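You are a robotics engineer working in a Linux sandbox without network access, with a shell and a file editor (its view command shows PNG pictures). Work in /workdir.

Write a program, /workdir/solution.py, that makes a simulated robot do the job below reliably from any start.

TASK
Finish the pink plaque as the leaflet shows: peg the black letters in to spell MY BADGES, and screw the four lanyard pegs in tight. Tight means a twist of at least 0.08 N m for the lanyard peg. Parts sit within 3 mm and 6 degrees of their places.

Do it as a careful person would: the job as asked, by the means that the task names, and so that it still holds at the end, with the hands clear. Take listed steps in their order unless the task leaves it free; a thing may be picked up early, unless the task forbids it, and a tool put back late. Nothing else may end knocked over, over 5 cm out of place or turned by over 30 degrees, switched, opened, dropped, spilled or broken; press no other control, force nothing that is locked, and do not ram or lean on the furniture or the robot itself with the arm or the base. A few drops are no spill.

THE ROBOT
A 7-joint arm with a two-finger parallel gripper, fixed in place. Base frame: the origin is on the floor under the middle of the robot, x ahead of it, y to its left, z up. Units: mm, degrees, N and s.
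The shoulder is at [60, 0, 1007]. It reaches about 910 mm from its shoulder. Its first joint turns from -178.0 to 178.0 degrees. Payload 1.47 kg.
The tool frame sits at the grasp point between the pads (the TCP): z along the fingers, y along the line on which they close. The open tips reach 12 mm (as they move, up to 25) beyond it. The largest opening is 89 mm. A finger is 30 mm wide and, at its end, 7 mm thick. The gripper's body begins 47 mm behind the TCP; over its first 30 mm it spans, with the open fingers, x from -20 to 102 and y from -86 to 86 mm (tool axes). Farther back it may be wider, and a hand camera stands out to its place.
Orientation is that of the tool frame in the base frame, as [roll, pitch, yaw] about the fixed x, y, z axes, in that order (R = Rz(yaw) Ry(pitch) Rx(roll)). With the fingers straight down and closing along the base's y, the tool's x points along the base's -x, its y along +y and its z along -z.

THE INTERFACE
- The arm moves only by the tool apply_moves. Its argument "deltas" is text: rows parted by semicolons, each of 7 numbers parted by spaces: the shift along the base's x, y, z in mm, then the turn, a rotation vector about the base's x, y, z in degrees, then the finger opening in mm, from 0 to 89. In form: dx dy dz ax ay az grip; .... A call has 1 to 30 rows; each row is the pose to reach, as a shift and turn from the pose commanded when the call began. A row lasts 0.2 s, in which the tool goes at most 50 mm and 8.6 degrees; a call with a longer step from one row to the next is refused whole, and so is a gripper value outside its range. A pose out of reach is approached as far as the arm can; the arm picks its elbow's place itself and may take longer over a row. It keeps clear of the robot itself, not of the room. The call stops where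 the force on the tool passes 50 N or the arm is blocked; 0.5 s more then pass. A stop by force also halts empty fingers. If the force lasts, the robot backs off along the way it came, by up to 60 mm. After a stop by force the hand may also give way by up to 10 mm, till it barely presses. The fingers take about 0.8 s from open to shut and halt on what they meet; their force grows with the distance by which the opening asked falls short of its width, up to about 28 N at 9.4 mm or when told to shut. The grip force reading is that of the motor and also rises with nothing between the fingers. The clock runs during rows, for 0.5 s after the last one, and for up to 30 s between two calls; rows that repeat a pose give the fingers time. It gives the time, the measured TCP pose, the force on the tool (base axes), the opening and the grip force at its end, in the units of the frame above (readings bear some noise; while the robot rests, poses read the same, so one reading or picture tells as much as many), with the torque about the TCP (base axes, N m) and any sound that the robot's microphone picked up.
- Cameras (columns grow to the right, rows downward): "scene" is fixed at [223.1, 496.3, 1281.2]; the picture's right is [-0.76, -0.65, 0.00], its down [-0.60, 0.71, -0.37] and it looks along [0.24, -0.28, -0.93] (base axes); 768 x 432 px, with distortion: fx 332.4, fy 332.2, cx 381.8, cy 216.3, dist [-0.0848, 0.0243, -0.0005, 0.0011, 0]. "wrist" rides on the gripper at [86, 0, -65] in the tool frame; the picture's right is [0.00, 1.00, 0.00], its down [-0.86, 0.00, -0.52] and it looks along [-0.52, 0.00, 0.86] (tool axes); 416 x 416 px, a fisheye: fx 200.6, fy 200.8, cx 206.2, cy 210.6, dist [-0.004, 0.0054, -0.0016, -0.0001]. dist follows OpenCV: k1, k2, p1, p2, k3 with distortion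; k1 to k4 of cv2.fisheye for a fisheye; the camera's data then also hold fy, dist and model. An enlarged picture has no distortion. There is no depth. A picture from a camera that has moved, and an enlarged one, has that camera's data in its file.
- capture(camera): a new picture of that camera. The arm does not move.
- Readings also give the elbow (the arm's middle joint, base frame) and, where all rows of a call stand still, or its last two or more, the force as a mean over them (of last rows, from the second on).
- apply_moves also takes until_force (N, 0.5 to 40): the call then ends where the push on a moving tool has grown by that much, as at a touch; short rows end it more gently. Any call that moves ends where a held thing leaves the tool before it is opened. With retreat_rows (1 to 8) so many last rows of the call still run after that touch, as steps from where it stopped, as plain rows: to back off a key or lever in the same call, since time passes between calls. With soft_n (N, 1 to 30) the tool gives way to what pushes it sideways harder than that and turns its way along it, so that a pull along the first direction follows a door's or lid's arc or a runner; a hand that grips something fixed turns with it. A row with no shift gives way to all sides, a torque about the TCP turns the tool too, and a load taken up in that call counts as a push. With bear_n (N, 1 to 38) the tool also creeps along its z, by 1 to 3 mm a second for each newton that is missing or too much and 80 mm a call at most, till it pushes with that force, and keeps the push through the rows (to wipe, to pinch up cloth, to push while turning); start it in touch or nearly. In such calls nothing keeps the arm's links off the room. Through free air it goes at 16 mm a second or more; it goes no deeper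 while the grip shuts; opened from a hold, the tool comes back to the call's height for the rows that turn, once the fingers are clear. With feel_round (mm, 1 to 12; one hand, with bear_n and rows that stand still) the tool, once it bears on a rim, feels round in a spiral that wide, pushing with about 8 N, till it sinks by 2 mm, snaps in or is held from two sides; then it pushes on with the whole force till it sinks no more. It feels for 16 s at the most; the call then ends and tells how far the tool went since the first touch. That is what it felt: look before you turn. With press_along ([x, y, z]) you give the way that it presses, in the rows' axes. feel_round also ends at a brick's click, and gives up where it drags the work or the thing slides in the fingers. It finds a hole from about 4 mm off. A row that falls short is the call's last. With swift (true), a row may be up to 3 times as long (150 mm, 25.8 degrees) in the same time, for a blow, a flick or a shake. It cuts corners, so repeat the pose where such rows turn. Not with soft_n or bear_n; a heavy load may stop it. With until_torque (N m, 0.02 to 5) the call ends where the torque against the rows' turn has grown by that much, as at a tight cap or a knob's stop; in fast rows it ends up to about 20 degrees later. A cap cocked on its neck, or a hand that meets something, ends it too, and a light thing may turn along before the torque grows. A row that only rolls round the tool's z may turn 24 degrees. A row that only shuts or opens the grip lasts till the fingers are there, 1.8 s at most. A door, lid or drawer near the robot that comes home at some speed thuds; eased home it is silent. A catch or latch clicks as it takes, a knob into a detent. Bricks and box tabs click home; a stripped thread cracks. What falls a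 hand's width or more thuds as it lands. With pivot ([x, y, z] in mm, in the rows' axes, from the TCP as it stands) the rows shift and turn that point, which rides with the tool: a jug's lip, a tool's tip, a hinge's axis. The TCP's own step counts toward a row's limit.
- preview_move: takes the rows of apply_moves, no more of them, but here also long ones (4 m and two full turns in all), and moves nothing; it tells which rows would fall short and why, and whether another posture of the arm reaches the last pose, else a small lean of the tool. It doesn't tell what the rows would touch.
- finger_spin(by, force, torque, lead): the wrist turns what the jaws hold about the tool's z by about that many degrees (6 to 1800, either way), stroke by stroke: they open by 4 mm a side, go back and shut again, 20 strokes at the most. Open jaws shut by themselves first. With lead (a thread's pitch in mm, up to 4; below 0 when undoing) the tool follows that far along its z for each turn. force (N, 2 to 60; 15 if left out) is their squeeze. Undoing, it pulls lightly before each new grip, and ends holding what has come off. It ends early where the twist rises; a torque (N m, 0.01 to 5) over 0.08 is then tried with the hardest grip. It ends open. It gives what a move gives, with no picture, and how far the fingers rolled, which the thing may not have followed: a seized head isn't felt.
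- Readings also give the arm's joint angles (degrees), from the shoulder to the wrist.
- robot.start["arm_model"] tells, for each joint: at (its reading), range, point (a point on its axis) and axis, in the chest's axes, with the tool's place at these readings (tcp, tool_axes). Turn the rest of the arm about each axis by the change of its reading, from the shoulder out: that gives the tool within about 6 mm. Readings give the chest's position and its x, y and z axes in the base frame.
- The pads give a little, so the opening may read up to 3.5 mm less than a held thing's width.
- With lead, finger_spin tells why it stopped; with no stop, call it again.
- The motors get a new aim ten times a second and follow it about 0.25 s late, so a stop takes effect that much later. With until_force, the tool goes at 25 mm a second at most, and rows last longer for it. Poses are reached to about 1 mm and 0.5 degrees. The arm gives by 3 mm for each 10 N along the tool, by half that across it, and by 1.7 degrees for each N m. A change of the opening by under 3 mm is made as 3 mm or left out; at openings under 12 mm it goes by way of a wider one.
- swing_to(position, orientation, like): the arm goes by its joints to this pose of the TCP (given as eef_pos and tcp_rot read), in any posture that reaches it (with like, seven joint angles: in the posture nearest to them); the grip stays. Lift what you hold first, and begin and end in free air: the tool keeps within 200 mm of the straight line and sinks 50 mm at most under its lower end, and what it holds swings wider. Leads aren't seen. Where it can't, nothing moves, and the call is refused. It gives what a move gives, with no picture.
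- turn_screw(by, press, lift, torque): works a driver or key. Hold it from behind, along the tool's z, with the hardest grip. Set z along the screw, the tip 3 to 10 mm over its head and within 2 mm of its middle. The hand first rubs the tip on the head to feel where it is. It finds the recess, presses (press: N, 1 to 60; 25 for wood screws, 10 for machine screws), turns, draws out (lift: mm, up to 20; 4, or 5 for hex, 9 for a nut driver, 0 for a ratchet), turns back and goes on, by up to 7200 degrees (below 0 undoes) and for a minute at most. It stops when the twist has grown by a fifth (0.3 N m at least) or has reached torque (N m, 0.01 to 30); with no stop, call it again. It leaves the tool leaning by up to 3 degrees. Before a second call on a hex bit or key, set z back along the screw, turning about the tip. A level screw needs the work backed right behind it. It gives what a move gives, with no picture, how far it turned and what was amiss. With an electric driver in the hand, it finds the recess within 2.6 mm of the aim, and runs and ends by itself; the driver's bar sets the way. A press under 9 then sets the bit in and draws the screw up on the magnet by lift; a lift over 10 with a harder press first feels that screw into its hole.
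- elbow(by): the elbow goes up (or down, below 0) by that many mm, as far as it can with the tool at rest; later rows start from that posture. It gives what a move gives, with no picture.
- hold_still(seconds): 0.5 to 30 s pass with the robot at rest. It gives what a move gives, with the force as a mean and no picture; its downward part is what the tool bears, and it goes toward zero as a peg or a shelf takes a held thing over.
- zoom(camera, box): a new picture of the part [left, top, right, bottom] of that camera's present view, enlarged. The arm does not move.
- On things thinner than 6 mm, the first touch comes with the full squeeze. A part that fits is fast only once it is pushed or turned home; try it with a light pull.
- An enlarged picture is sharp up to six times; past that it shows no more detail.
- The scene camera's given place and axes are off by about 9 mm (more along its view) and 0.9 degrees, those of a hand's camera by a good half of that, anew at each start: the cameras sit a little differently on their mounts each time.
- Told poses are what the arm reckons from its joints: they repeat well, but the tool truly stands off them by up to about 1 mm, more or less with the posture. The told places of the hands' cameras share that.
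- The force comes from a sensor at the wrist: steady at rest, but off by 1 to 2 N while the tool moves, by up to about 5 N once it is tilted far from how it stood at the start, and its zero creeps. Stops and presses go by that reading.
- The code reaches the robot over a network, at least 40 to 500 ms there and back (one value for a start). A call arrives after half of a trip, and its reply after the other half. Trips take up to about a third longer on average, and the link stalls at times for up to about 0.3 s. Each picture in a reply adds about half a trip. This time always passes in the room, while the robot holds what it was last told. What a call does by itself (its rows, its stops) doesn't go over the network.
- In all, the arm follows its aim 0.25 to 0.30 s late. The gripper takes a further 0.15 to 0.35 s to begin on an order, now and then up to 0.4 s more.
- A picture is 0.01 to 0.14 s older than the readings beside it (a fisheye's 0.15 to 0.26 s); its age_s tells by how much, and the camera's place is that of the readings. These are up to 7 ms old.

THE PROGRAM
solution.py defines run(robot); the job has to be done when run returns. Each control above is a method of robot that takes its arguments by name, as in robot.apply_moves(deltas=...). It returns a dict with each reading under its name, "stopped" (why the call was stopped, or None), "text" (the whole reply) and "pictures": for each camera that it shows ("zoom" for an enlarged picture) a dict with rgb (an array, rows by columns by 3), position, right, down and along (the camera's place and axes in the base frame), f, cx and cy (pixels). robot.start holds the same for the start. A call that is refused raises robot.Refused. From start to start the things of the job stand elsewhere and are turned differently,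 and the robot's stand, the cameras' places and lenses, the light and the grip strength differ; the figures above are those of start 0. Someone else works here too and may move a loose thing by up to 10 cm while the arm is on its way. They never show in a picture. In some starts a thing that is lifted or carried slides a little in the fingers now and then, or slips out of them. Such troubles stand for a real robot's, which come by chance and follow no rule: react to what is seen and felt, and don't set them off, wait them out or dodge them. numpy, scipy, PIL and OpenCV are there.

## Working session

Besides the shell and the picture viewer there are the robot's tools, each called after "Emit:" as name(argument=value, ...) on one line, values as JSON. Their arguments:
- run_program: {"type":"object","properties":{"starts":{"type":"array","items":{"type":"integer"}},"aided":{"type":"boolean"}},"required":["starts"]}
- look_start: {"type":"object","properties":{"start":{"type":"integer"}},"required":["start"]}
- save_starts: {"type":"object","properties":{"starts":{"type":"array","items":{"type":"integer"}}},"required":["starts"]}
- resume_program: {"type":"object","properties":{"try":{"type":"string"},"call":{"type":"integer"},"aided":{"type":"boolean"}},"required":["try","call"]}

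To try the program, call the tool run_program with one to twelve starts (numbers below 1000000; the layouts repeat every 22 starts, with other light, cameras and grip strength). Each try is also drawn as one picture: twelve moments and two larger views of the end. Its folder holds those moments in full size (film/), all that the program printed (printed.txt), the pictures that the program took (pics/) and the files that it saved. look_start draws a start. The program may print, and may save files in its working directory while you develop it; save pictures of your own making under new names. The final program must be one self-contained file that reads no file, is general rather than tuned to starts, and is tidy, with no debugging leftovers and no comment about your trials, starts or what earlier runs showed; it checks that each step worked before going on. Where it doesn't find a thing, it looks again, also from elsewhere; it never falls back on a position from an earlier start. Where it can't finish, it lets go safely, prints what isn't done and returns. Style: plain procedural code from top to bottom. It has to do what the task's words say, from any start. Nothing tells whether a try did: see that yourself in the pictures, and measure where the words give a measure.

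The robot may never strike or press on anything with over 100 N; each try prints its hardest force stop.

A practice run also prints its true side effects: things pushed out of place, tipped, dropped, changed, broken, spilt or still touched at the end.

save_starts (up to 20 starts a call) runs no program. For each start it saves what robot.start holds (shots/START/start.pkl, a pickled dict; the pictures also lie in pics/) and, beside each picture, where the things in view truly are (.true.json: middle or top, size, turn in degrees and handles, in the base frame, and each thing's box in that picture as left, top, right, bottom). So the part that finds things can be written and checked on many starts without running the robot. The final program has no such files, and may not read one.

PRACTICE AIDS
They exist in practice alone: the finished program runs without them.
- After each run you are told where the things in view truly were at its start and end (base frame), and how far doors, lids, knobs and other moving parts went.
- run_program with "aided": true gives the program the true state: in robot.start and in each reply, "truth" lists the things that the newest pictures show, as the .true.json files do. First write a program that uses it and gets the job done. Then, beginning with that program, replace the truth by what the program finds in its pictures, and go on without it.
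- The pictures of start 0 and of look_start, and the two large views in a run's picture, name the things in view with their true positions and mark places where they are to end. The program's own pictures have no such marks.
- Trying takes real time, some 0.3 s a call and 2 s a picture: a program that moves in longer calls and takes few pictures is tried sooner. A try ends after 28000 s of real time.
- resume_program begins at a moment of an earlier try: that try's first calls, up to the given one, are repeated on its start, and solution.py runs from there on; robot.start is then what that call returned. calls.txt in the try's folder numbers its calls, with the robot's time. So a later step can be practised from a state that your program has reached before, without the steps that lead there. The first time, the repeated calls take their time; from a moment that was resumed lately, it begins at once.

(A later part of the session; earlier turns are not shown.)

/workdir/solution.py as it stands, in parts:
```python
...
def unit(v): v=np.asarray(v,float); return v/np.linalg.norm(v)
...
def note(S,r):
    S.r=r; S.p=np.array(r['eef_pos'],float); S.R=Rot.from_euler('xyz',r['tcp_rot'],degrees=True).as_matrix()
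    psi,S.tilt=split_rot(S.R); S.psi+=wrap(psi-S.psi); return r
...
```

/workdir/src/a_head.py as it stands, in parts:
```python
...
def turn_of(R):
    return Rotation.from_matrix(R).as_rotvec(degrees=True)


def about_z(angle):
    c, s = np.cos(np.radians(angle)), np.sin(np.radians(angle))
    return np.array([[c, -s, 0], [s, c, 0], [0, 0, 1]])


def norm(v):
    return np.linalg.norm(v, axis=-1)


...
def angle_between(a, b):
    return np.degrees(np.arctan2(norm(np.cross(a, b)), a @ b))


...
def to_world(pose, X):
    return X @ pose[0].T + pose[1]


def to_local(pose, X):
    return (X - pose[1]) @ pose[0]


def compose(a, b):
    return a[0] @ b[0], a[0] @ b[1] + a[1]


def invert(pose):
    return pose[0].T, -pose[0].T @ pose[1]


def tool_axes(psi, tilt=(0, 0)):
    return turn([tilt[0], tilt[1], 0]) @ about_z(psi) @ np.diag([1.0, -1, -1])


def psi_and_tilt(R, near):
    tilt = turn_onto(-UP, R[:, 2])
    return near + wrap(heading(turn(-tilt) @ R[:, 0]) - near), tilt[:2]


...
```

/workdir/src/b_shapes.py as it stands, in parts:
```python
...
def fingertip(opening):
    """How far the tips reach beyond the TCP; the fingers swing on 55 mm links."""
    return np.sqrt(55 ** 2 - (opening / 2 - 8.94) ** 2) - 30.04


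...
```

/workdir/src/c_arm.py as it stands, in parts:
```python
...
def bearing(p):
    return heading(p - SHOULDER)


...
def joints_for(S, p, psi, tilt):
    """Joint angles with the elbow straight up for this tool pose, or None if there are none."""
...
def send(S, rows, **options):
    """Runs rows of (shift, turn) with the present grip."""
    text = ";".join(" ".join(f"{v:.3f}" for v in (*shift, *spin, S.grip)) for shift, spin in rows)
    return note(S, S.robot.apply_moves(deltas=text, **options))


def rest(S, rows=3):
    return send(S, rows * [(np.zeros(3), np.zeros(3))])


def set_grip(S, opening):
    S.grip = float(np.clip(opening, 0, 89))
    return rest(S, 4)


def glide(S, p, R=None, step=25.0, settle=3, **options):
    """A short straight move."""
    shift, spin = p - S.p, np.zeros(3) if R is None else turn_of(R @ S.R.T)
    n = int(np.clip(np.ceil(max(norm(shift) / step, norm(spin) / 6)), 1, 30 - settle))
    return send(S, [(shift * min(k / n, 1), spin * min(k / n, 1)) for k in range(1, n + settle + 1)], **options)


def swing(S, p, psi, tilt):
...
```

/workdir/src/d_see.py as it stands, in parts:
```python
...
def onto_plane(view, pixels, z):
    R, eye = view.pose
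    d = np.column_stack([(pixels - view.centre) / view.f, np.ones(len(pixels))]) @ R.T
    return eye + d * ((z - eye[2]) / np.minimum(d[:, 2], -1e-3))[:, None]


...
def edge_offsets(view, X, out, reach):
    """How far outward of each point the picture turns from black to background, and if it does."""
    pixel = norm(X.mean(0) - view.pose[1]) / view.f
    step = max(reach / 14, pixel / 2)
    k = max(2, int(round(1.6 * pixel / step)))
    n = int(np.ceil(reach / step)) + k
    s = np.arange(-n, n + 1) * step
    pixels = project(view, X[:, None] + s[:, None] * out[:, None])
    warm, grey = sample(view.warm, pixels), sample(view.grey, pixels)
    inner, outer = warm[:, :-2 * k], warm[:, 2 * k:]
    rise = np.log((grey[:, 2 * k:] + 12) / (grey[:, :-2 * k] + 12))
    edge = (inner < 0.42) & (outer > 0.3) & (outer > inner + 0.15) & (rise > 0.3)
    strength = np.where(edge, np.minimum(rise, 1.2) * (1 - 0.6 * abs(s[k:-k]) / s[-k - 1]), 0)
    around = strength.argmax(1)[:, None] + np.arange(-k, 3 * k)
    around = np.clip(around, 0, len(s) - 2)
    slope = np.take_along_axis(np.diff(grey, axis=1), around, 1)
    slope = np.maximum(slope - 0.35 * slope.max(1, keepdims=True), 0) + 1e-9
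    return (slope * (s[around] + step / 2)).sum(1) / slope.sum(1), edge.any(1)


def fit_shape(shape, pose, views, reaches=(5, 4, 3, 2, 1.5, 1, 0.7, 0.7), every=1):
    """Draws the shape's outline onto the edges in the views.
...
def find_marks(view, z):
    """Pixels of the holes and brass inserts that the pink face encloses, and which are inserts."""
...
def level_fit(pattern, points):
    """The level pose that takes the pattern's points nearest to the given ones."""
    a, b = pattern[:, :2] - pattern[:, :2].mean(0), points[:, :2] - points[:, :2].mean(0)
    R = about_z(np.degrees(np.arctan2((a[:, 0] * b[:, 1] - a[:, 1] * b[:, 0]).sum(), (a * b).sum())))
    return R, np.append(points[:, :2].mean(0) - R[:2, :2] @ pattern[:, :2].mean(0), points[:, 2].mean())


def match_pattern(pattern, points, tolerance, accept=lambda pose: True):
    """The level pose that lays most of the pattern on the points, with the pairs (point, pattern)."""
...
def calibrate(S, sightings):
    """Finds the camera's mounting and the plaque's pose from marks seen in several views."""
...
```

View /workdir/v/m.png

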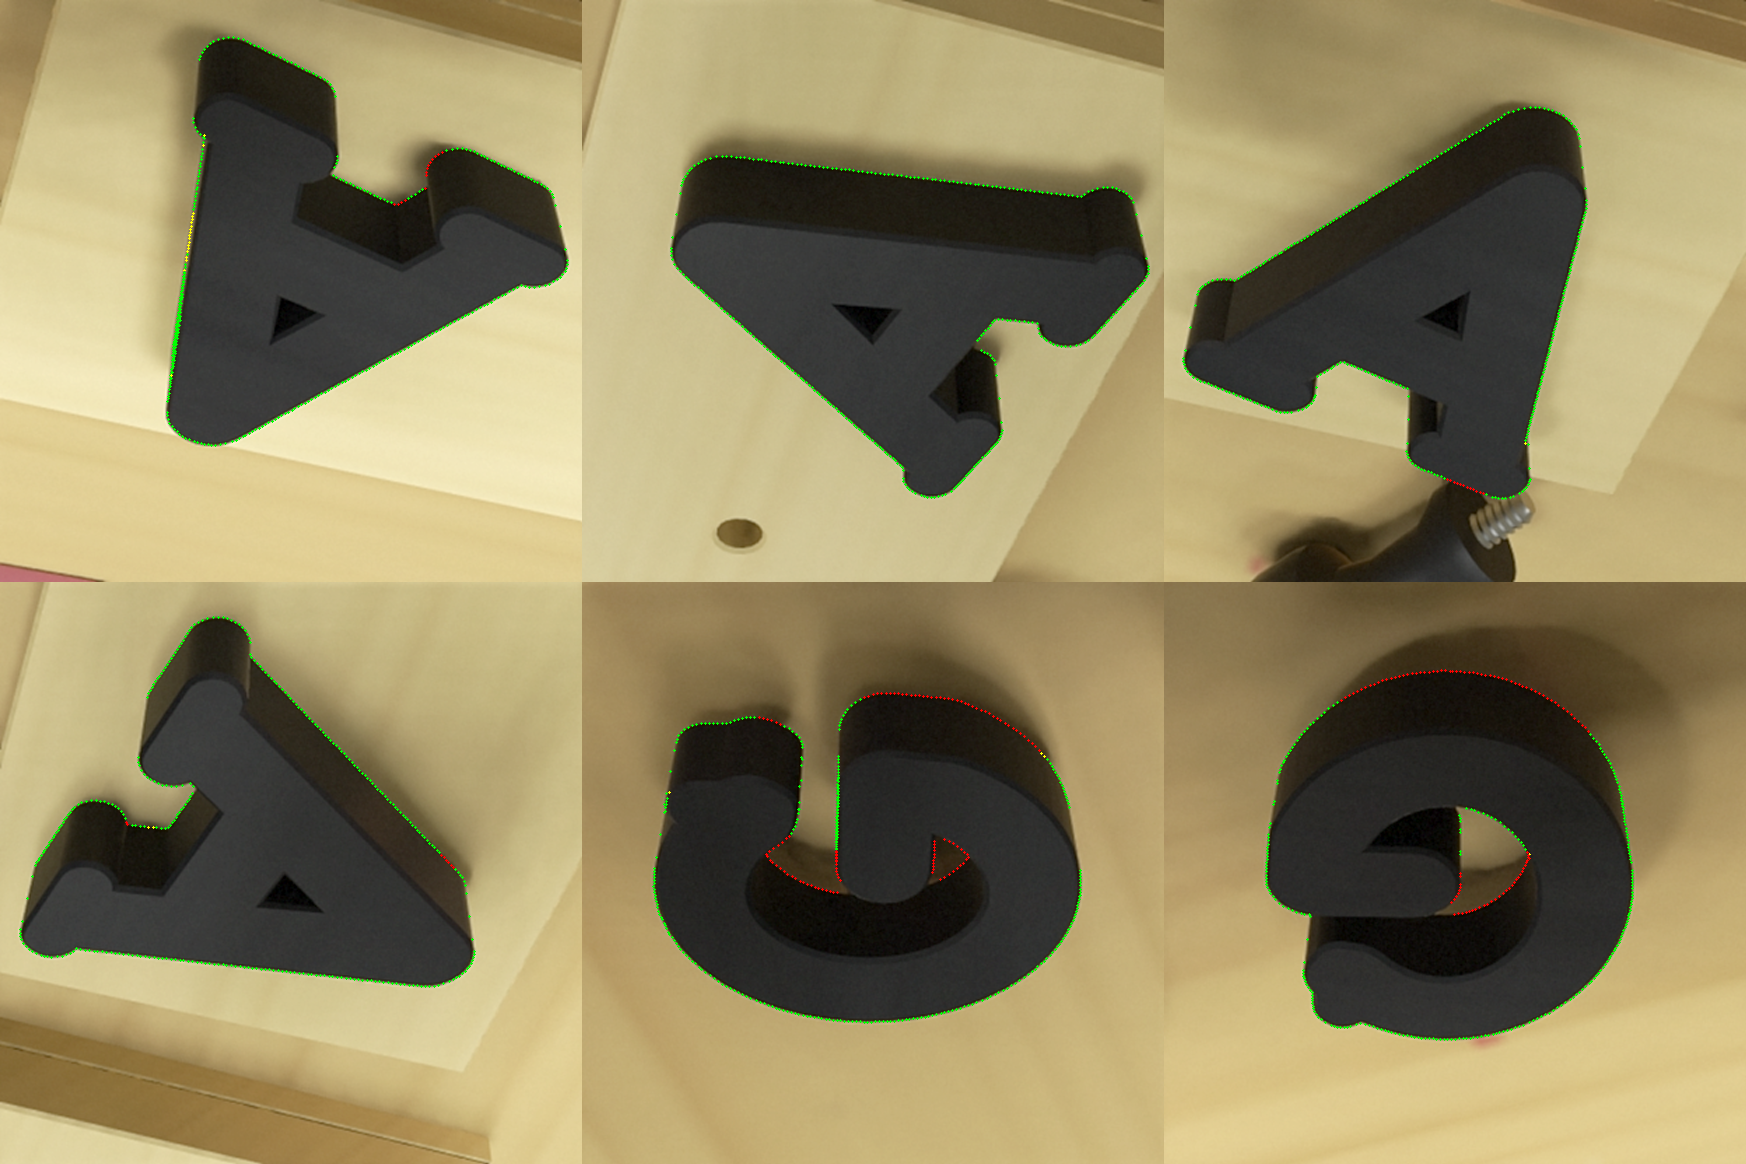

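```bash
cd /workdir; python3 - <<'E'
s=open('src/d_see.py').read()
s=s.replace("edge = (inner < 0.42) & (outer > 0.3) & (outer > inner + 0.15) & (rise > 0.3)","edge = (inner < 0.42) & (outer > 0.17) & (outer > 1.4 * inner + 0.05) & (rise > 0.3)")
s=s.replace("np.diff(grey, axis=1)","np.diff(grey ** 1.6, axis=1)")
open('src/d_see.py','w').write(s)
E
cat > build.sh <<'E'
#!/bin/bash
# usage: build.sh runfile
cd /workdir; cat src/[a-y]_*.py "$@" > solution.py; python3 -m py_compile solution.py && wc -l solution.py
E
chmod +x build.sh; mkdir -p exp; cat > exp/common.py <<'E'
import pickle, time
LOG=[]
_look=look
def look(S,target,radius):
    v=_look(S,target,radius); LOG.append(dict(rgb=v.rgb.astype(np.uint8),f=v.f,centre=v.centre,tool=v.tool,opening=v.opening,target=target,tag=getattr(S,'tag',''),mount=S.mount.copy())); return v
def begin(robot):
    r=robot.start; m=r['arm_model']; q=r['joint angles']; chest=np.array([0,0,1007.])
    arm=SimpleNamespace(at=np.array(m['at']),limits=np.array(m['range']),axes=unit(np.array(m['axis'])),points=np.array(m['point'])+chest,tool=(Rotation.from_matrix(np.array(m['tool_axes']).T).as_matrix(),np.array(m['tcp'])+chest))
    S=SimpleNamespace(robot=robot,arm=arm,psi=q[0]-q[6],grip=89.,mount=np.zeros(6)); note(S,r); return S
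def go(S,p,psi,tilt=(0,0),pr=False):
    p=np.array(p,float); tilt=np.array(tilt,float); p0,s0,t0=S.p,S.psi,S.tilt
    n=int(max(1,np.ceil(norm(p-p0)/150)))
    for k in range(1,n+1):
        c=S.reply['clock']; a=(p0+(p-p0)*k/n,s0+(psi-s0)*k/n,t0+(tilt-t0)*k/n); r=swing(S,*a)
        if pr: print('swing',round(r['clock']-c,1),'s',np.round(S.p-a[0],1),r['joint angles'],np.round(joints_for(S,*a),1),r['stopped'])
    p1=S.p; rest(S,2)
    if pr: print('  settle',np.round(S.p-p1,1))
def eye_to(S,eye,dpsi,pitch=0,pr=False):
    psi=bearing(eye)+dpsi; tilt=(about_z(psi)[:,1]*pitch)[:2]; p=eye-tool_axes(psi,tilt)@CAMERA_AT
    while joints_for(S,p,psi,tilt) is None: p=p-15*unit((p-SHOULDER)*[1,1,0])
    go(S,p,psi,tilt,pr)
def truth(r,name): return [t for t in r['truth'] if name in t['name']]
def calib(S,pr=False):
    pl=truth(S.robot.start,'badge plaque')[0]; S.plaque=(about_z(pl['yaw']),np.array(pl['centre'])+[0,0,9.]); sg=[]; S.tag='cal'
    glide(S,S.p*[1,1,0]+[0,0,950])
    c=S.plaque[1]; u=S.plaque[0][:,0]*np.sign(S.plaque[0][0,0]); v=np.cross(UP,u)
    for a,b,h,dpsi,pitch in [(-90,-50,200,150,0),(-90,-30,170,80,20),(-60,-20,250,0,-22),(30,-20,170,0,20),(-30,-30,220,-80,-20),(-90,-50,190,-150,0)]:
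        eye_to(S,c+a*u+b*v+h*UP,dpsi,pitch,pr); V=look(S,c+(a*.7)*u,110); px,br=find_marks(V,c[2]); X=onto_plane(V,px,c[2])
        pose,pairs=match_pattern(MARKS,X,3.5,lambda p:norm(p[1]-c)<30 and angle_between(p[0][:,0],S.plaque[0][:,0])<10); print((len(px),len(pairs)),end='')
        if len(pairs)>=3: sg.append((V,pairs[:,1],px[pairs[:,0]]))
    print(calibrate(S,sg),np.round(S.mount,2),np.round(S.plaque[1],2))
def say(S,tag):
    r=S.reply; print(tag,np.round(S.p,1).tolist(),'F',r['ft_force'],'T',r['ft_torque'],'w',r['width'],r['grip_force'],r['stopped'],[l for l in r['text'].split('\n') if l.split(':')[0] not in ('clock','eef_pos','tcp_rot','ft_force','ft_torque','width','grip_force','joint angles','elbow','chest position','chest axes')])
def plaque_from(S,V):
    z=S.plaque[1][2]; px,br=find_marks(V,z); X=np.where(br[:,None],onto_plane(V,px,z),onto_plane(V,px,z-.85)); W=to_world(S.plaque,MARKS)
    d,j=cKDTree(W[:,:2]).query(X[:,:2]); ok=d<3
    pose=level_fit(MARKS[j[ok]],X[ok]); pose[1][2]=z
    print('  marks',j[ok],'shift',np.round((X-W[j])[ok,:2],2).tolist())
    return pose
E
cat > exp/e1.py <<'E'
def run(robot):
  try:
    S=begin(robot); calib(S,True)
    for name,theta,ox,side in (('D',90,7,1),('M',0,8,1),('S',90,0,1)):
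        S.tag=name
        th=truth(robot.start,'letter '+name.lower())[0]; sh=SHAPES[name]; R=about_z(th['yaw']); pose=(R,np.array(th['centre'])-[0,0,2]-R@[*sh.middle[:2],0]); c=to_world(pose,sh.middle)
        # grasp in the letter's frame
        d=about_z(theta)[:,0]; lat=np.cross(d,UP); m=abs(sh.rim@lat[:2]-ox*(1 if theta else -1))<15; lo,hi=(sh.rim@d[:2])[m].min(),(sh.rim@d[:2])[m].max(); w=hi-lo
        G=(np.column_stack([-lat,d,-UP]),(lo+hi)/2*d+ox*(1 if theta else -1)*lat+(2.5+fingertip(w))*UP)
        if name=='M': G=(G[0]@about_z(180),G[1])
        T=compose(pose,G); psi,tilt=psi_and_tilt(T[0],bearing(T[1]))
        set_grip(S,89); eye_to(S,c+[0,0,200],psi-bearing(c)); V=[look(S,c,45)]
        go(S,T[1]+[0,0,50],psi,tilt); V.append(look(S,c,45)); pose,q=fit_shape(sh,pose,V); print(name,'w',round(w,1),'fit',q,np.round(pose[1],2),np.round(turn_of(pose[0]),2))
        T=compose(pose,G); set_grip(S,w+12); glide(S,T[1]+[0,0,15],T[0]); glide(S,T[1],T[0],until_force=6); say(S,'down')
        set_grip(S,0); say(S,'grip'); v=look(S,c,45); p1,q=fit_shape(sh,pose,[v]); print(' after grip',q,np.round(p1[1]-pose[1],2))
        glide(S,S.p+[0,0,12],step=4); say(S,'lift'); glide(S,S.p+[0,0,45])
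        H=invert(G); v=look(S,to_world((S.R,S.p),to_world(H,sh.middle)),42); p1,q=fit_shape(sh,compose(v.tool,H),[v]); H1=compose(invert(v.tool),p1); print(' held',q,np.round(H1[1]-H[1],2),np.round(turn_of(H1[0]@H[0].T),2)); H=H1
        seat=compose(S.plaque,(np.eye(3),SEATS[name])); T=compose(seat,invert(H)); psi,tilt=psi_and_tilt(T[0],bearing(T[1]))
        go(S,T[1]+[0,0,55],psi,tilt,True)
        v=look(S,to_world((S.R,S.p),to_world(H,sh.middle)),42); p1,q=fit_shape(sh,compose(v.tool,H),[v]); H1=compose(invert(v.tool),p1); print(' held',q,np.round(H1[1]-H[1],2),np.round(turn_of(H1[0]@H[0].T),2)); H=H1
        v=look(S,seat[1],75); pl=plaque_from(S,v); seat=compose(pl,(np.eye(3),SEATS[name])); T=compose(seat,invert(H))
        glide(S,T[1]+[0,0,12],T[0]); print(' err',np.round(S.p-T[1],2),np.round(turn_of(S.R@T[0].T),2)); glide(S,T[1]+[0,0,10],T[0]);  print(' err',np.round(S.p-T[1],2),np.round(turn_of(S.R@T[0].T),2)); say(S,'hover')
        v=look(S,seat[1],45); p1,q=fit_shape(sh,compose(v.tool,H),[v]); print(' rel',np.round(to_local(seat,p1[1]),2))
        for k in range(16):
            send(S,3*[(np.array([0,0,-1.5]),np.zeros(3))]); say(S,f' dz {S.p[2]-T[1][2]:.1f}')
            if S.force[2]>35 or S.reply['stopped']: break
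        v=look(S,seat[1],45); p1,q=fit_shape(sh,compose(v.tool,H),[v]); print(' rel',q,np.round(to_local(seat,p1[1]),2))
        set_grip(S,w+10); say(S,'open'); glide(S,S.p+[0,0,60]); set_grip(S,89); v=look(S,seat[1],60); pl=plaque_from(S,v); seat=compose(pl,(np.eye(3),SEATS[name])); p1,q=fit_shape(sh,seat,[v]); print(' rel',q,np.round(to_local(seat,p1[1]),2),np.round(turn_of(seat[0].T@p1[0]),2))
  finally: pickle.dump(LOG,open('log.pkl','wb'))
E
./build.sh exp/common.py exp/e1.py
```

```text
643 solution.py
```

Emit:
run_program(starts=[0], aided=true)

```text
start 0: the simulator could not run this start; take another
```

```bash
cd /workdir; ls runs; ls -la runs/007* 2>/dev/null; cat runs/007*/printed.txt runs/007*/calls.txt 2>/dev/null | tail -40
```

```text
003_start1
004_start0
005_start0
006_start16
006_start2
006_start3
007_start0
total 56
drwxr-xr-x 4 agent agent  4096 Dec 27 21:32 .
drwxr-xr-x 9 agent agent  4096 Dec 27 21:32 ..
drwxr-xr-x 2 agent agent  4096 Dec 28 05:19 .link
drwxr-xr-x 2 agent agent  4096 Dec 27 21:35 pics
-rw-r--r-- 1 agent agent  6102 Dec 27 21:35 printed.txt
-rw-r--r-- 1 agent agent 31518 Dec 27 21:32 solution.py
(7, 7)swing 3.2 s [-0.3  0.5  0.2] [52.4, 34.1, -0.9, 84.1, -21.7, 64.2, 101.9] [ 51.6  34.1   0.   84.2 -22.3  64.2 102.2] None
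  settle [ 0.  -0.3 -0.2]
(12, 12)swing 2.2 s [ 0.3  0.2 -0.3] [49.7, 50.1, -1.7, 56.4, 1.3, 73.6, 153.3] [ 48.8  49.8   0.   57.   -0.   73.2 153.6] None
  settle [-0.2 -0.1  0.3]
(11, 11)True [ 0.21  1.37  2.58 -0.14  0.    0.03] [587.43 401.16 759.18]
D w 51.6 fit 0.9817767653758542 [565.85 216.67 756.71] [ -0.22   0.7  -38.05]
down [571.5, 212.9, 781.7] F [0.0, -0.2, -0.3] T [0.02, 0.0, 0.0] w 64.0 0.0 None ['mean force: [0.0, -0.1, -0.38]', "joints allow a turn about the tool's z of: [330.0, -90.0]"]
grip [571.6, 212.9, 781.8] F [0.0, -0.1, -0.3] T [0.0, 0.01, 0.0] w 51.5 28.0 None ['mean force: [0.01, -0.13, -0.3]', "joints allow a turn about the tool's z of: [330.0, -90.0]"]
 after grip 0.7722007722007722 [ 0.79  0.02 -0.67]
lift [571.6, 212.7, 793.7] F [-0.5, 0.1, -0.4] T [-0.02, -0.08, 0.0] w 51.5 27.7 None ['mean force: [-0.5, -0.02, -0.44]', "joints allow a turn about the tool's z of: [330.0, -90.0]"]
 held 0.9961389961389961 [-1.03  0.22  0.92] [-0.58 -0.55  0.03]
swing 1.6 s [ 0.2  0.1 -0. ] [27.9, 37.5, 1.4, 85.4, -0.8, 58.1, -108.6] [  28.8   37.3    0.    85.6    0.5   57.9 -109.3] None
swing 1.5 s [-0.6 -0.1 -1.3] [33.0, 55.8, 1.9, 53.9, -1.2, 70.9, -99.9] [  33.9   56.2    0.    53.     0.5   71.5 -100.4] None
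  settle [0.2 0.  1.5]
 held 0.9961538461538462 [-0.   -0.02 -0.01] [-0.02 -0.01 -0.03]
  marks [ 6  7  8 18  9] shift [[0.04, 0.09], [0.08, 0.17], [0.06, 0.18], [0.0, 0.17], [0.04, 0.12]]
 err [ 0.22 -0.05 12.05] [-0.11  0.03 -0.3 ]
 err [ 0.22 -0.05  9.85] [-0.11  0.03  0.2 ]
hover [635.8, 389.1, 794.7] F [-0.3, 0.1, -0.4] T [-0.02, -0.05, 0.0] w 51.5 27.8 None ['mean force: [-0.21, 0.04, -0.52]', "joints allow a turn about the tool's z of: [290.0, -80.0]"]
 rel [0.19 0.1  9.85]
 dz 8.7 [635.8, 389.2, 793.5] F [-0.4, 0.3, -0.5] T [-0.06, -0.05, 0.01] w 51.5 27.7 None ['mean force: [-0.25, 0.33, -0.49]', "joints allow a turn about the tool's z of: [290.0, -80.0]"]
 dz 6.4 [635.9, 389.2, 791.2] F [-0.8, 0.1, -0.4] T [-0.03, -0.12, 0.0] w 51.5 27.7 None ['mean force: [-0.68, 0.13, -0.38]', "joints allow a turn about the tool's z of: [290.0, -80.0]"]
 dz 5.2 [635.9, 389.2, 790.0] F [-0.4, 0.1, -0.6] T [-0.02, -0.06, 0.0] w 51.5 27.6 None ['mean force: [-0.5, 0.04, -0.56]', "joints allow a turn about the tool's z of: [290.0, -80.0]"]
 dz 3.3 [636.2, 389.1, 788.1] F [0.2, 0.3, -0.1] T [-0.05, 0.03, 0.0] w 51.5 27.3 None ['mean force: [0.1, 0.26, -0.26]', "joints allow a turn about the tool's z of: [290.0, -80.0]"]
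 dz 2.6 [636.2, 389.0, 787.4] F [0.0, 0.2, -0.4] T [-0.05, 0.01, 0.01] w 51.5 27.3 None ['mean force: [0.07, 0.17, -0.4]', "joints allow a turn about the tool's z of: [290.0, -80.0]"]
 dz 0.5 [636.1, 389.3, 785.3] F [0.1, 0.1, -0.4] T [-0.02, 0.01, 0.01] w 51.5 28.5 None ['mean force: [0.04, 0.2, -0.35]', "joints allow a turn about the tool's z of: [290.0, -80.0]"]
 dz 0.3 [636.1, 389.3, 785.1] F [-0.1, 0.0, 1.3] T [-0.07, 0.08, 0.01] w 51.5 27.7 None ['mean force: [-0.12, 0.01, 0.85]', "joints allow a turn about the tool's z of: [290.0, -80.0]"]
 dz 0.3 [636.2, 389.3, 785.1] F [-0.2, -0.1, 2.5] T [-0.07, 0.08, 0.01] w 51.5 27.7 None ['mean force: [-0.67, -0.46, 3.07]', "joints allow a turn about the tool's z of: [290.0, -80.0]"]
 dz 0.2 [636.2, 389.3, 785.0] F [-2.1, -1.5, 6.2] T [-0.15, 0.26, -0.05] w 51.5 28.0 None ['mean force: [-2.03, -1.4, 5.75]', "joints allow a turn about the tool's z of: [290.0, -80.0]"]
 dz 0.2 [636.4, 389.4, 785.0] F [-2.3, -1.4, 7.0] T [-0.14, 0.07, -0.05] w 51.5 27.4 None ['mean force: [-2.48, -1.64, 6.98]', "joints allow a turn about the tool's z of: [290.0, -80.0]"]
 dz 0.1 [636.5, 389.5, 784.9] F [-1.1, -0.8, 8.6] T [-0.09, 0.24, -0.05] w 51.5 27.6 None ['mean force: [-1.41, -0.83, 8.74]', "joints allow a turn about the tool's z of: [290.0, -80.0]"]
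 dz -0.0 [636.6, 389.4, 784.8] F [-2.1, -1.2, 9.4] T [-0.19, 0.26, -0.01] w 51.5 28.0 None ['mean force: [-3.24, -2.13, 10.48]', "joints allow a turn about the tool's z of: [290.0, -80.0]"]
 dz -0.2 [636.7, 389.5, 784.6] F [-5.2, -3.5, 12.9] T [-0.11, 0.16, -0.06] w 51.5 27.4 None ['mean force: [-4.2, -2.79, 11.9]', "joints allow a turn about the tool's z of: [290.0, -80.0]"]
 dz -0.3 [636.7, 389.5, 784.5] F [-6.0, -4.1, 15.0] T [-0.17, 0.31, 0.0] w 51.5 27.6 None ['mean force: [-5.87, -3.93, 14.71]', "joints allow a turn about the tool's z of: [290.0, -80.0]"]
 dz -0.4 [636.7, 389.5, 784.4] F [-7.2, -4.9, 16.4] T [-0.13, 0.18, 0.01] w 51.5 27.4 None ['mean force: [-6.7, -4.49, 16.14]', "joints allow a turn about the tool's z of: [290.0, -80.0]"]
 dz -0.5 [636.7, 389.5, 784.3] F [-8.1, -5.4, 18.8] T [-0.18, 0.27, -0.02] w 51.5 28.0 None ['mean force: [-8.1, -5.44, 18.68]', "joints allow a turn about the tool's z of: [290.0, -80.0]"]
 rel 0.8260869565217391 [0.51 1.02 0.23]
open [636.7, 389.4, 784.4] F [0.2, 0.1, -0.1] T [-0.03, 0.03, 0.0] w 61.7 0.0 None ['mean force: [0.21, 0.15, -0.08]', "joints allow a turn about the tool's z of: [290.0, -80.0]"]
  marks [ 6  7 18 11 12] shift [[0.68, 0.29], [0.68, 0.38], [0.73, 0.45], [0.62, 0.62], [0.58, 0.69]]
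 rel 0.9760191846522782 [0.33 0.38 0.17] [-0.04  0.32  0.05]
```

```bash
cd /workdir; ls; wc -l src/*.py exp/*.py; cat src/a_head.py src/b_shapes.py
```

```text
__pycache__
an1.py
an2.py
an3.py
an4.py
an5.py
an6.py
an7.py
build.sh
core.py
dbg.py
exp
fit_a.pkl
fit_b.pkl
fit_d.pkl
fit_e.pkl
fit_g.pkl
fit_m.pkl
fit_s.pkl
fit_y.pkl
lib0.py
m.py
mont.py
o1.txt
o2.txt
pics
pts.pkl
runs
shots
solution.py
src
start0
t1.py
t2.py
tr.py
v
  157 src/a_head.py
  114 src/b_shapes.py
   82 src/c_arm.py
  222 src/d_see.py
   39 exp/common.py
   29 exp/e1.py
  643 total
"""Pegs the letters MY BADGES into the pink plaque and screws in the four lanyard pegs.

Units are mm, degrees and N. A pose is a pair (R, t) in the base frame. The hand's orientation is
kept as psi, the unwrapped heading of the tool's x (the camera's side), and tilt, the level rotation
vector that leans the fingers away from straight down.
"""
from types import SimpleNamespace

import cv2
import numpy as np
from scipy import ndimage
from scipy.spatial import cKDTree
from scipy.spatial.transform import Rotation

# ---------------------------------------------------------------- the kit


def arc(cx, cy, rx, ry, start, end):
    return [(cx + rx * np.cos(a), cy + ry * np.sin(a)) for a in np.radians(np.linspace(start, end, 33))]


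# A letter is a union of round-ended strokes and serifs; its frame lies on its back face.
STROKE, SERIF, THICK, DOWEL = 5.8, 3.8, 12.0, 8.0
GLYPHS = {
    "M": ([[(-18, -20), (-18, 20), (0, -8), (18, 20), (18, -20)]],
          [[(-22, -22), (-13, -22)], [(13, -22), (22, -22)]]),
    "Y": ([[(-15, 20), (0, 0), (15, 20)], [(0, 0), (0, -20)]],
          [[(-20, 22), (-10, 22)], [(10, 22), (20, 22)], [(-7, -22), (7, -22)]]),
    "B": ([[(0, 1), (0, 20)] + arc(15, 10.5, 9.5, 9.5, 90, -90),
           arc(16, -9.5, 10.5, 10.5, 90, -90) + [(0, -20), (0, 1), (16, 1)]],
          [[(-5, 21), (0, 21)], [(-5, -21), (0, -21)]]),
    "A": ([[(-16, -20), (0, 20), (16, -20)], [(-9, -8), (9, -8)]],
          [[(-21, -22), (-11, -22)], [(11, -22), (21, -22)]]),
    "D": ([[(0, 20)] + arc(11, 0, 17, 20, 90, -90) + [(0, -20), (0, 20)]],
          [[(-5, 21), (0, 21)], [(-5, -21), (0, -21)]]),
    "G": ([arc(0, 0, 17, 20, 45, 335) + [(16, -2), (4, -2)]],
          [[(13, 20), (13, 12)]]),
    "E": ([[(24, 20), (0, 20), (0, -20), (24, -20)], [(0, 0), (20, 0)]],
          [[(-6, 21), (0, 21)], [(-6, -21), (0, -21)], [(27, 21), (27, 14)], [(27, -21), (27, -13)]]),
    "S": ([arc(0, 10, 12, 10, 25, 262) + arc(0, -10, 12.5, 10, 80, -155)],
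          [[(12, 20), (12, 12)], [(-13, -20), (-13, -12)]]),
}
DOWELS = {"M": [(-18, 12), (18, -12)], "Y": [(-12, 16), (0, -16)], "B": [(0, 14), (0, -14)],
          "A": [(-14, -15), (0, 17)], "D": [(0, -14), (28, 0)], "G": [(-17, 0), (14, -2)],
          "E": [(0, 16), (20, -20)], "S": [(0, 20), (0, -20)]}

# The plaque's frame lies in the middle of its face, x along the words.
PLAQUE_SIZE = (531, 154, 19)
SEATS = {name: np.array([x, 26.0, 0]) for name, x in zip("MYBADGES", (-183, -127, -67, -4, 36, 98, 136, 191))}
INSERTS = np.array([(x, -42.0, 0) for x in (-165, -55, 55, 165)])
# Each hole's dark bore begins under a small countersink.
HOLES = np.array([SEATS[name] + (x, y, -0.85) for name in SEATS for x, y in DOWELS[name]])
MARKS = np.vstack([HOLES, INSERTS])

# The lanyard peg's frame lies under its foot, z towards the head; the profile is (height, radius).
PEG_PROFILE = np.array([(0, 0), (0, 8.95), (3, 8.95), (8, 6.15), (18, 5.45), (24, 6.95), (27, 12.45),
                        (28.5, 12.95), (37, 12.95), (40, 10.95), (41.5, 5.95), (42, 0)])
STUD, PITCH, HEAD = 8.0, 1.5, 32.5

STRIP_SIZE, BLOCK_SIZE = (586, 76, 16), (86, 86, 16)
STRIP_HOLES = np.array([(-271.5, -3), (-240.7, 0), (-191.8, 16.1), (-197.8, -11.3), (-113.8, 19.4),
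                        (-104.3, -19.4), (-52.9, 13.6), (-19.7, -14), (21.7, 13.4), (48.3, -18),
                        (100.7, 17.4), (107, -16.1), (170.5, -16), (196.6, 1.4), (238.6, -11.6), (259.5, 16.5)])
BLOCK_HOLES = np.array([(-25.0, -25), (-25, 25), (25, -25), (25, 25)])

# ---------------------------------------------------------------- the robot

SHOULDER = np.array([60.0, 0, 1007])
CAMERA_AT = np.array([86.3, 0, -64.6])
CAMERA_AXES = np.array([[0, 1, 0], [-0.8565, 0, -0.5161], [-0.5161, 0, 0.8565]]).T
UP = np.array([0, 0, 1.0])
BENCH_HEIGHT = 740.0  # only for the first look; the height is then measured


class Setback(Exception):
    """A step did not work out."""


# ---------------------------------------------------------------- geometry


def turn(vector):
    return Rotation.from_rotvec(np.asarray(vector, float), degrees=True).as_matrix()


def turn_of(R):
    return Rotation.from_matrix(R).as_rotvec(degrees=True)


def about_z(angle):
    c, s = np.cos(np.radians(angle)), np.sin(np.radians(angle))
    return np.array([[c, -s, 0], [s, c, 0], [0, 0, 1]])


def norm(v):
    return np.linalg.norm(v, axis=-1)


def unit(v):
    return v / np.maximum(norm(v), 1e-9)[..., None]


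def wrap(angle):
    return (angle + 180) % 360 - 180


def heading(v):
    return np.degrees(np.arctan2(v[1], v[0]))


def angle_between(a, b):
    return np.degrees(np.arctan2(norm(np.cross(a, b)), a @ b))


def turn_onto(a, b):
    """The shortest rotation vector that takes direction a to b."""
    return unit(np.cross(a, b)) * angle_between(a, b)


def to_world(pose, X):
    return X @ pose[0].T + pose[1]


def to_local(pose, X):
    return (X - pose[1]) @ pose[0]


def compose(a, b):
    return a[0] @ b[0], a[0] @ b[1] + a[1]


def invert(pose):
    return pose[0].T, -pose[0].T @ pose[1]


def tool_axes(psi, tilt=(0, 0)):
    return turn([tilt[0], tilt[1], 0]) @ about_z(psi) @ np.diag([1.0, -1, -1])


def psi_and_tilt(R, near):
    tilt = turn_onto(-UP, R[:, 2])
    return near + wrap(heading(turn(-tilt) @ R[:, 0]) - near), tilt[:2]


def gauss_newton(residuals, x, robust, rounds=6):
    """Least squares; the first `robust` residuals lose weight beyond 2.5."""
    x = np.array(x, float)
    for k in range(rounds):
        r = residuals(x)
        J = np.array([(residuals(x + 1e-3 * e) - r) / 1e-3 for e in np.eye(len(x))]).T
        w = np.ones(len(r))
        if k >= 2:
            w[:robust] = 1 / np.sqrt(1 + (r[:robust] / 2.5) ** 2)
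        x += np.linalg.lstsq(J * w[:, None], -r * w, rcond=None)[0]
    return x, residuals(x)[:robust]


# ---------------------------------------------------------------- shapes of the parts

GRID = 0.25
PEG = "lanyard peg"


def stroke_distance(strokes, P):
    start, along = strokes[:, :2], strokes[:, 2:4] - strokes[:, :2]
    w = P[:, None] - start
    t = np.clip((w * along).sum(-1) / np.maximum((along ** 2).sum(-1), 1e-9), 0, 1)
    return (norm(w - t[..., None] * along) - strokes[:, 4]).min(1)


def letter_shape(name):
    strokes = np.array([(*a, *b, radius) for lines, radius in zip(GLYPHS[name], (STROKE, SERIF))
                        for line in lines for a, b in zip(line, line[1:])], float)
    g = np.arange(-45, 45.01, GRID)
    solid = np.array([stroke_distance(strokes, np.column_stack([g, np.full(len(g), y)])) < 0 for y in g])
    loops = cv2.findContours(solid.astype(np.uint8), cv2.RETR_LIST, cv2.CHAIN_APPROX_NONE)[0]
    rim = np.vstack([loop[::2, 0] for loop in loops]) * GRID - 45
    for _ in range(3):
        d = stroke_distance(strokes, rim)
        normals = unit(np.column_stack([stroke_distance(strokes, rim + e) - d for e in 1e-3 * np.eye(2)]))
        rim = rim - d[:, None] * normals
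    face = np.argwhere(solid[::12, ::12])[:, ::-1] * 12 * GRID - 45
    cloud = np.vstack([np.column_stack([rim[::4], np.full(len(rim[::4]), z)]) for z in (0, 4, 8, THICK)]
                      + [np.column_stack([face, np.full(len(face), THICK)])])
    middle = np.append((rim.min(0) + rim.max(0)) / 2, THICK / 2)
    return SimpleNamespace(name=name, solid=solid, rim=rim, normals=normals, cloud=cloud, middle=middle)


def peg_shape():
    rim, normals = [], []
    sides = unit(np.diff(PEG_PROFILE, axis=0)) @ [[0, 1], [-1, 0]]
    for k, side in enumerate(sides):
        a, b = PEG_PROFILE[k], PEG_PROFILE[k + 1]
        for t in np.linspace(0, 1, int(norm(b - a) / 0.7) + 2)[1:-1]:
            rim.append(a + t * (b - a))
            normals.append(side)
        if k + 1 < len(sides):
            start, sweep = heading(side), wrap(heading(sides[k + 1]) - heading(side))
            for angle in np.radians(start - np.arange(0, -sweep, 3.0)):
                rim.append(b)
                normals.append((np.cos(angle), np.sin(angle)))
    rings = [(h, np.interp(h, *PEG_PROFILE[1:].T)) for h in (0, 3, 8, 14, 20, 24, 27, 31, 34, 37, 40, 41.5)]
    cloud = np.array([about_z(a) @ (r, 0, h) for h, r in rings + [(-4, 3), (-STUD, 3)] for a in range(0, 360, 20)])
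    return SimpleNamespace(name=PEG, rim=np.array(rim), normals=np.array(normals), cloud=cloud,
                           middle=np.array([0, 0, 24.0]))


SHAPES = {name: letter_shape(name) for name in GLYPHS}
SHAPES[PEG] = peg_shape()


def contains(shape, X):
    z = X[..., 2]
    if shape.name == PEG:
        return (z > 0) & (np.hypot(X[..., 0], X[..., 1]) < np.interp(z, *PEG_PROFILE[1:].T))
    cell = np.clip(np.rint((X[..., :2] + 45) / GRID).astype(int), 0, len(shape.solid) - 1)
    return (z > 0.3) & (z < THICK - 0.5) & shape.solid[cell[..., 1], cell[..., 0]]


def rays_meet(shape, eye, X):
    """Whether the lines from eye through the points X meet the shape (all in its frame)."""
    d = unit(X - eye)
    if shape.name == PEG:
        t = (d @ (shape.middle - eye))[:, None] + np.linspace(-26, 26, 36)
    else:
        t = (np.linspace(0.4, THICK - 0.6, 8) - eye[2]) / np.where(abs(d[:, 2:]) < 1e-3, 1e-3, d[:, 2:])
    return contains(shape, eye + t[..., None] * d[:, None]).any(1)


def outline(shape, eye, every=1):
    """Points of the shape's outline as seen from eye, with the outward direction at each."""
    rim, n = shape.rim[::every], shape.normals[::every]
    if shape.name == PEG:
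        (h, r), (nh, nr) = rim.T, n.T
        c = (r + nh * (h - eye[2]) / np.maximum(nr, 1e-6)) / max(norm(eye[:2]), 1e-6)
        seen = abs(c) < 1
        a = np.radians(heading(eye)) + np.concatenate([np.arccos(c[seen]), -np.arccos(c[seen])])
        h, r, nh, nr = (np.tile(v[seen], 2) for v in (h, r, nh, nr))
        X = np.column_stack([r * np.cos(a), r * np.sin(a), h])
        out = np.column_stack([nr * np.cos(a), nr * np.sin(a), nh])
    else:
        flat = np.column_stack([n, np.zeros(len(n))])
        X = np.column_stack([rim, np.full(len(rim), THICK / 2)])
        out = unit(np.cross(np.cross(UP, flat), X - eye))
        out *= np.sign((out * flat).sum(1))[:, None]
        bevels = np.array([(-0.7, THICK), (0, THICK - 0.7), (0, 0.5), (-0.5, 0)])
        inset, z = bevels[(np.column_stack([(out * flat).sum(1), out[:, 2]]) @ bevels.T).argmax(1)].T
        X = np.column_stack([rim + inset[:, None] * n, z])
        edge_on = np.flatnonzero(abs((unit(rim - eye[:2]) * n).sum(1)) < 0.07)[:30]
        X = np.vstack([X] + [np.column_stack([rim[edge_on], np.full(len(edge_on), z)]) for z in (2, 6, 10)])
        out = np.vstack([out] + 3 * [flat[edge_on]])
    free = ~rays_meet(shape, eye, X + 0.4 * out) & ~rays_meet(shape, eye, X + 1.5 * out)
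    return X[free], out[free]


def fingertip(opening):
    """How far the tips reach beyond the TCP; the fingers swing on 55 mm links."""
    return np.sqrt(55 ** 2 - (opening / 2 - 8.94) ** 2) - 30.04


def hand_boxes(opening):
    """The hand as boxes (low corner, high corner) in the tool frame."""
    w, tip = opening / 2, fingertip(opening)
    finger = [((-15, w, tip - 20), (15, w + 7, tip)), ((-15, w, tip - 40), (15, w + 14, tip - 20)),
              ((-17, w, tip - 75), (17, w + 30, tip - 40))]
    other = [((lo[0], -hi[1], lo[2]), (hi[0], -lo[1], hi[2])) for lo, hi in finger]
    body = [((-20, -w - 42, -80), (20, w + 42, -47)), ((20, -22, -115), (104, 22, -47)),
            ((-42, -62, -170), (42, 62, -77)), ((-50, -50, -290), (50, 50, -170))]
    return np.array(finger + other + body, float)
```

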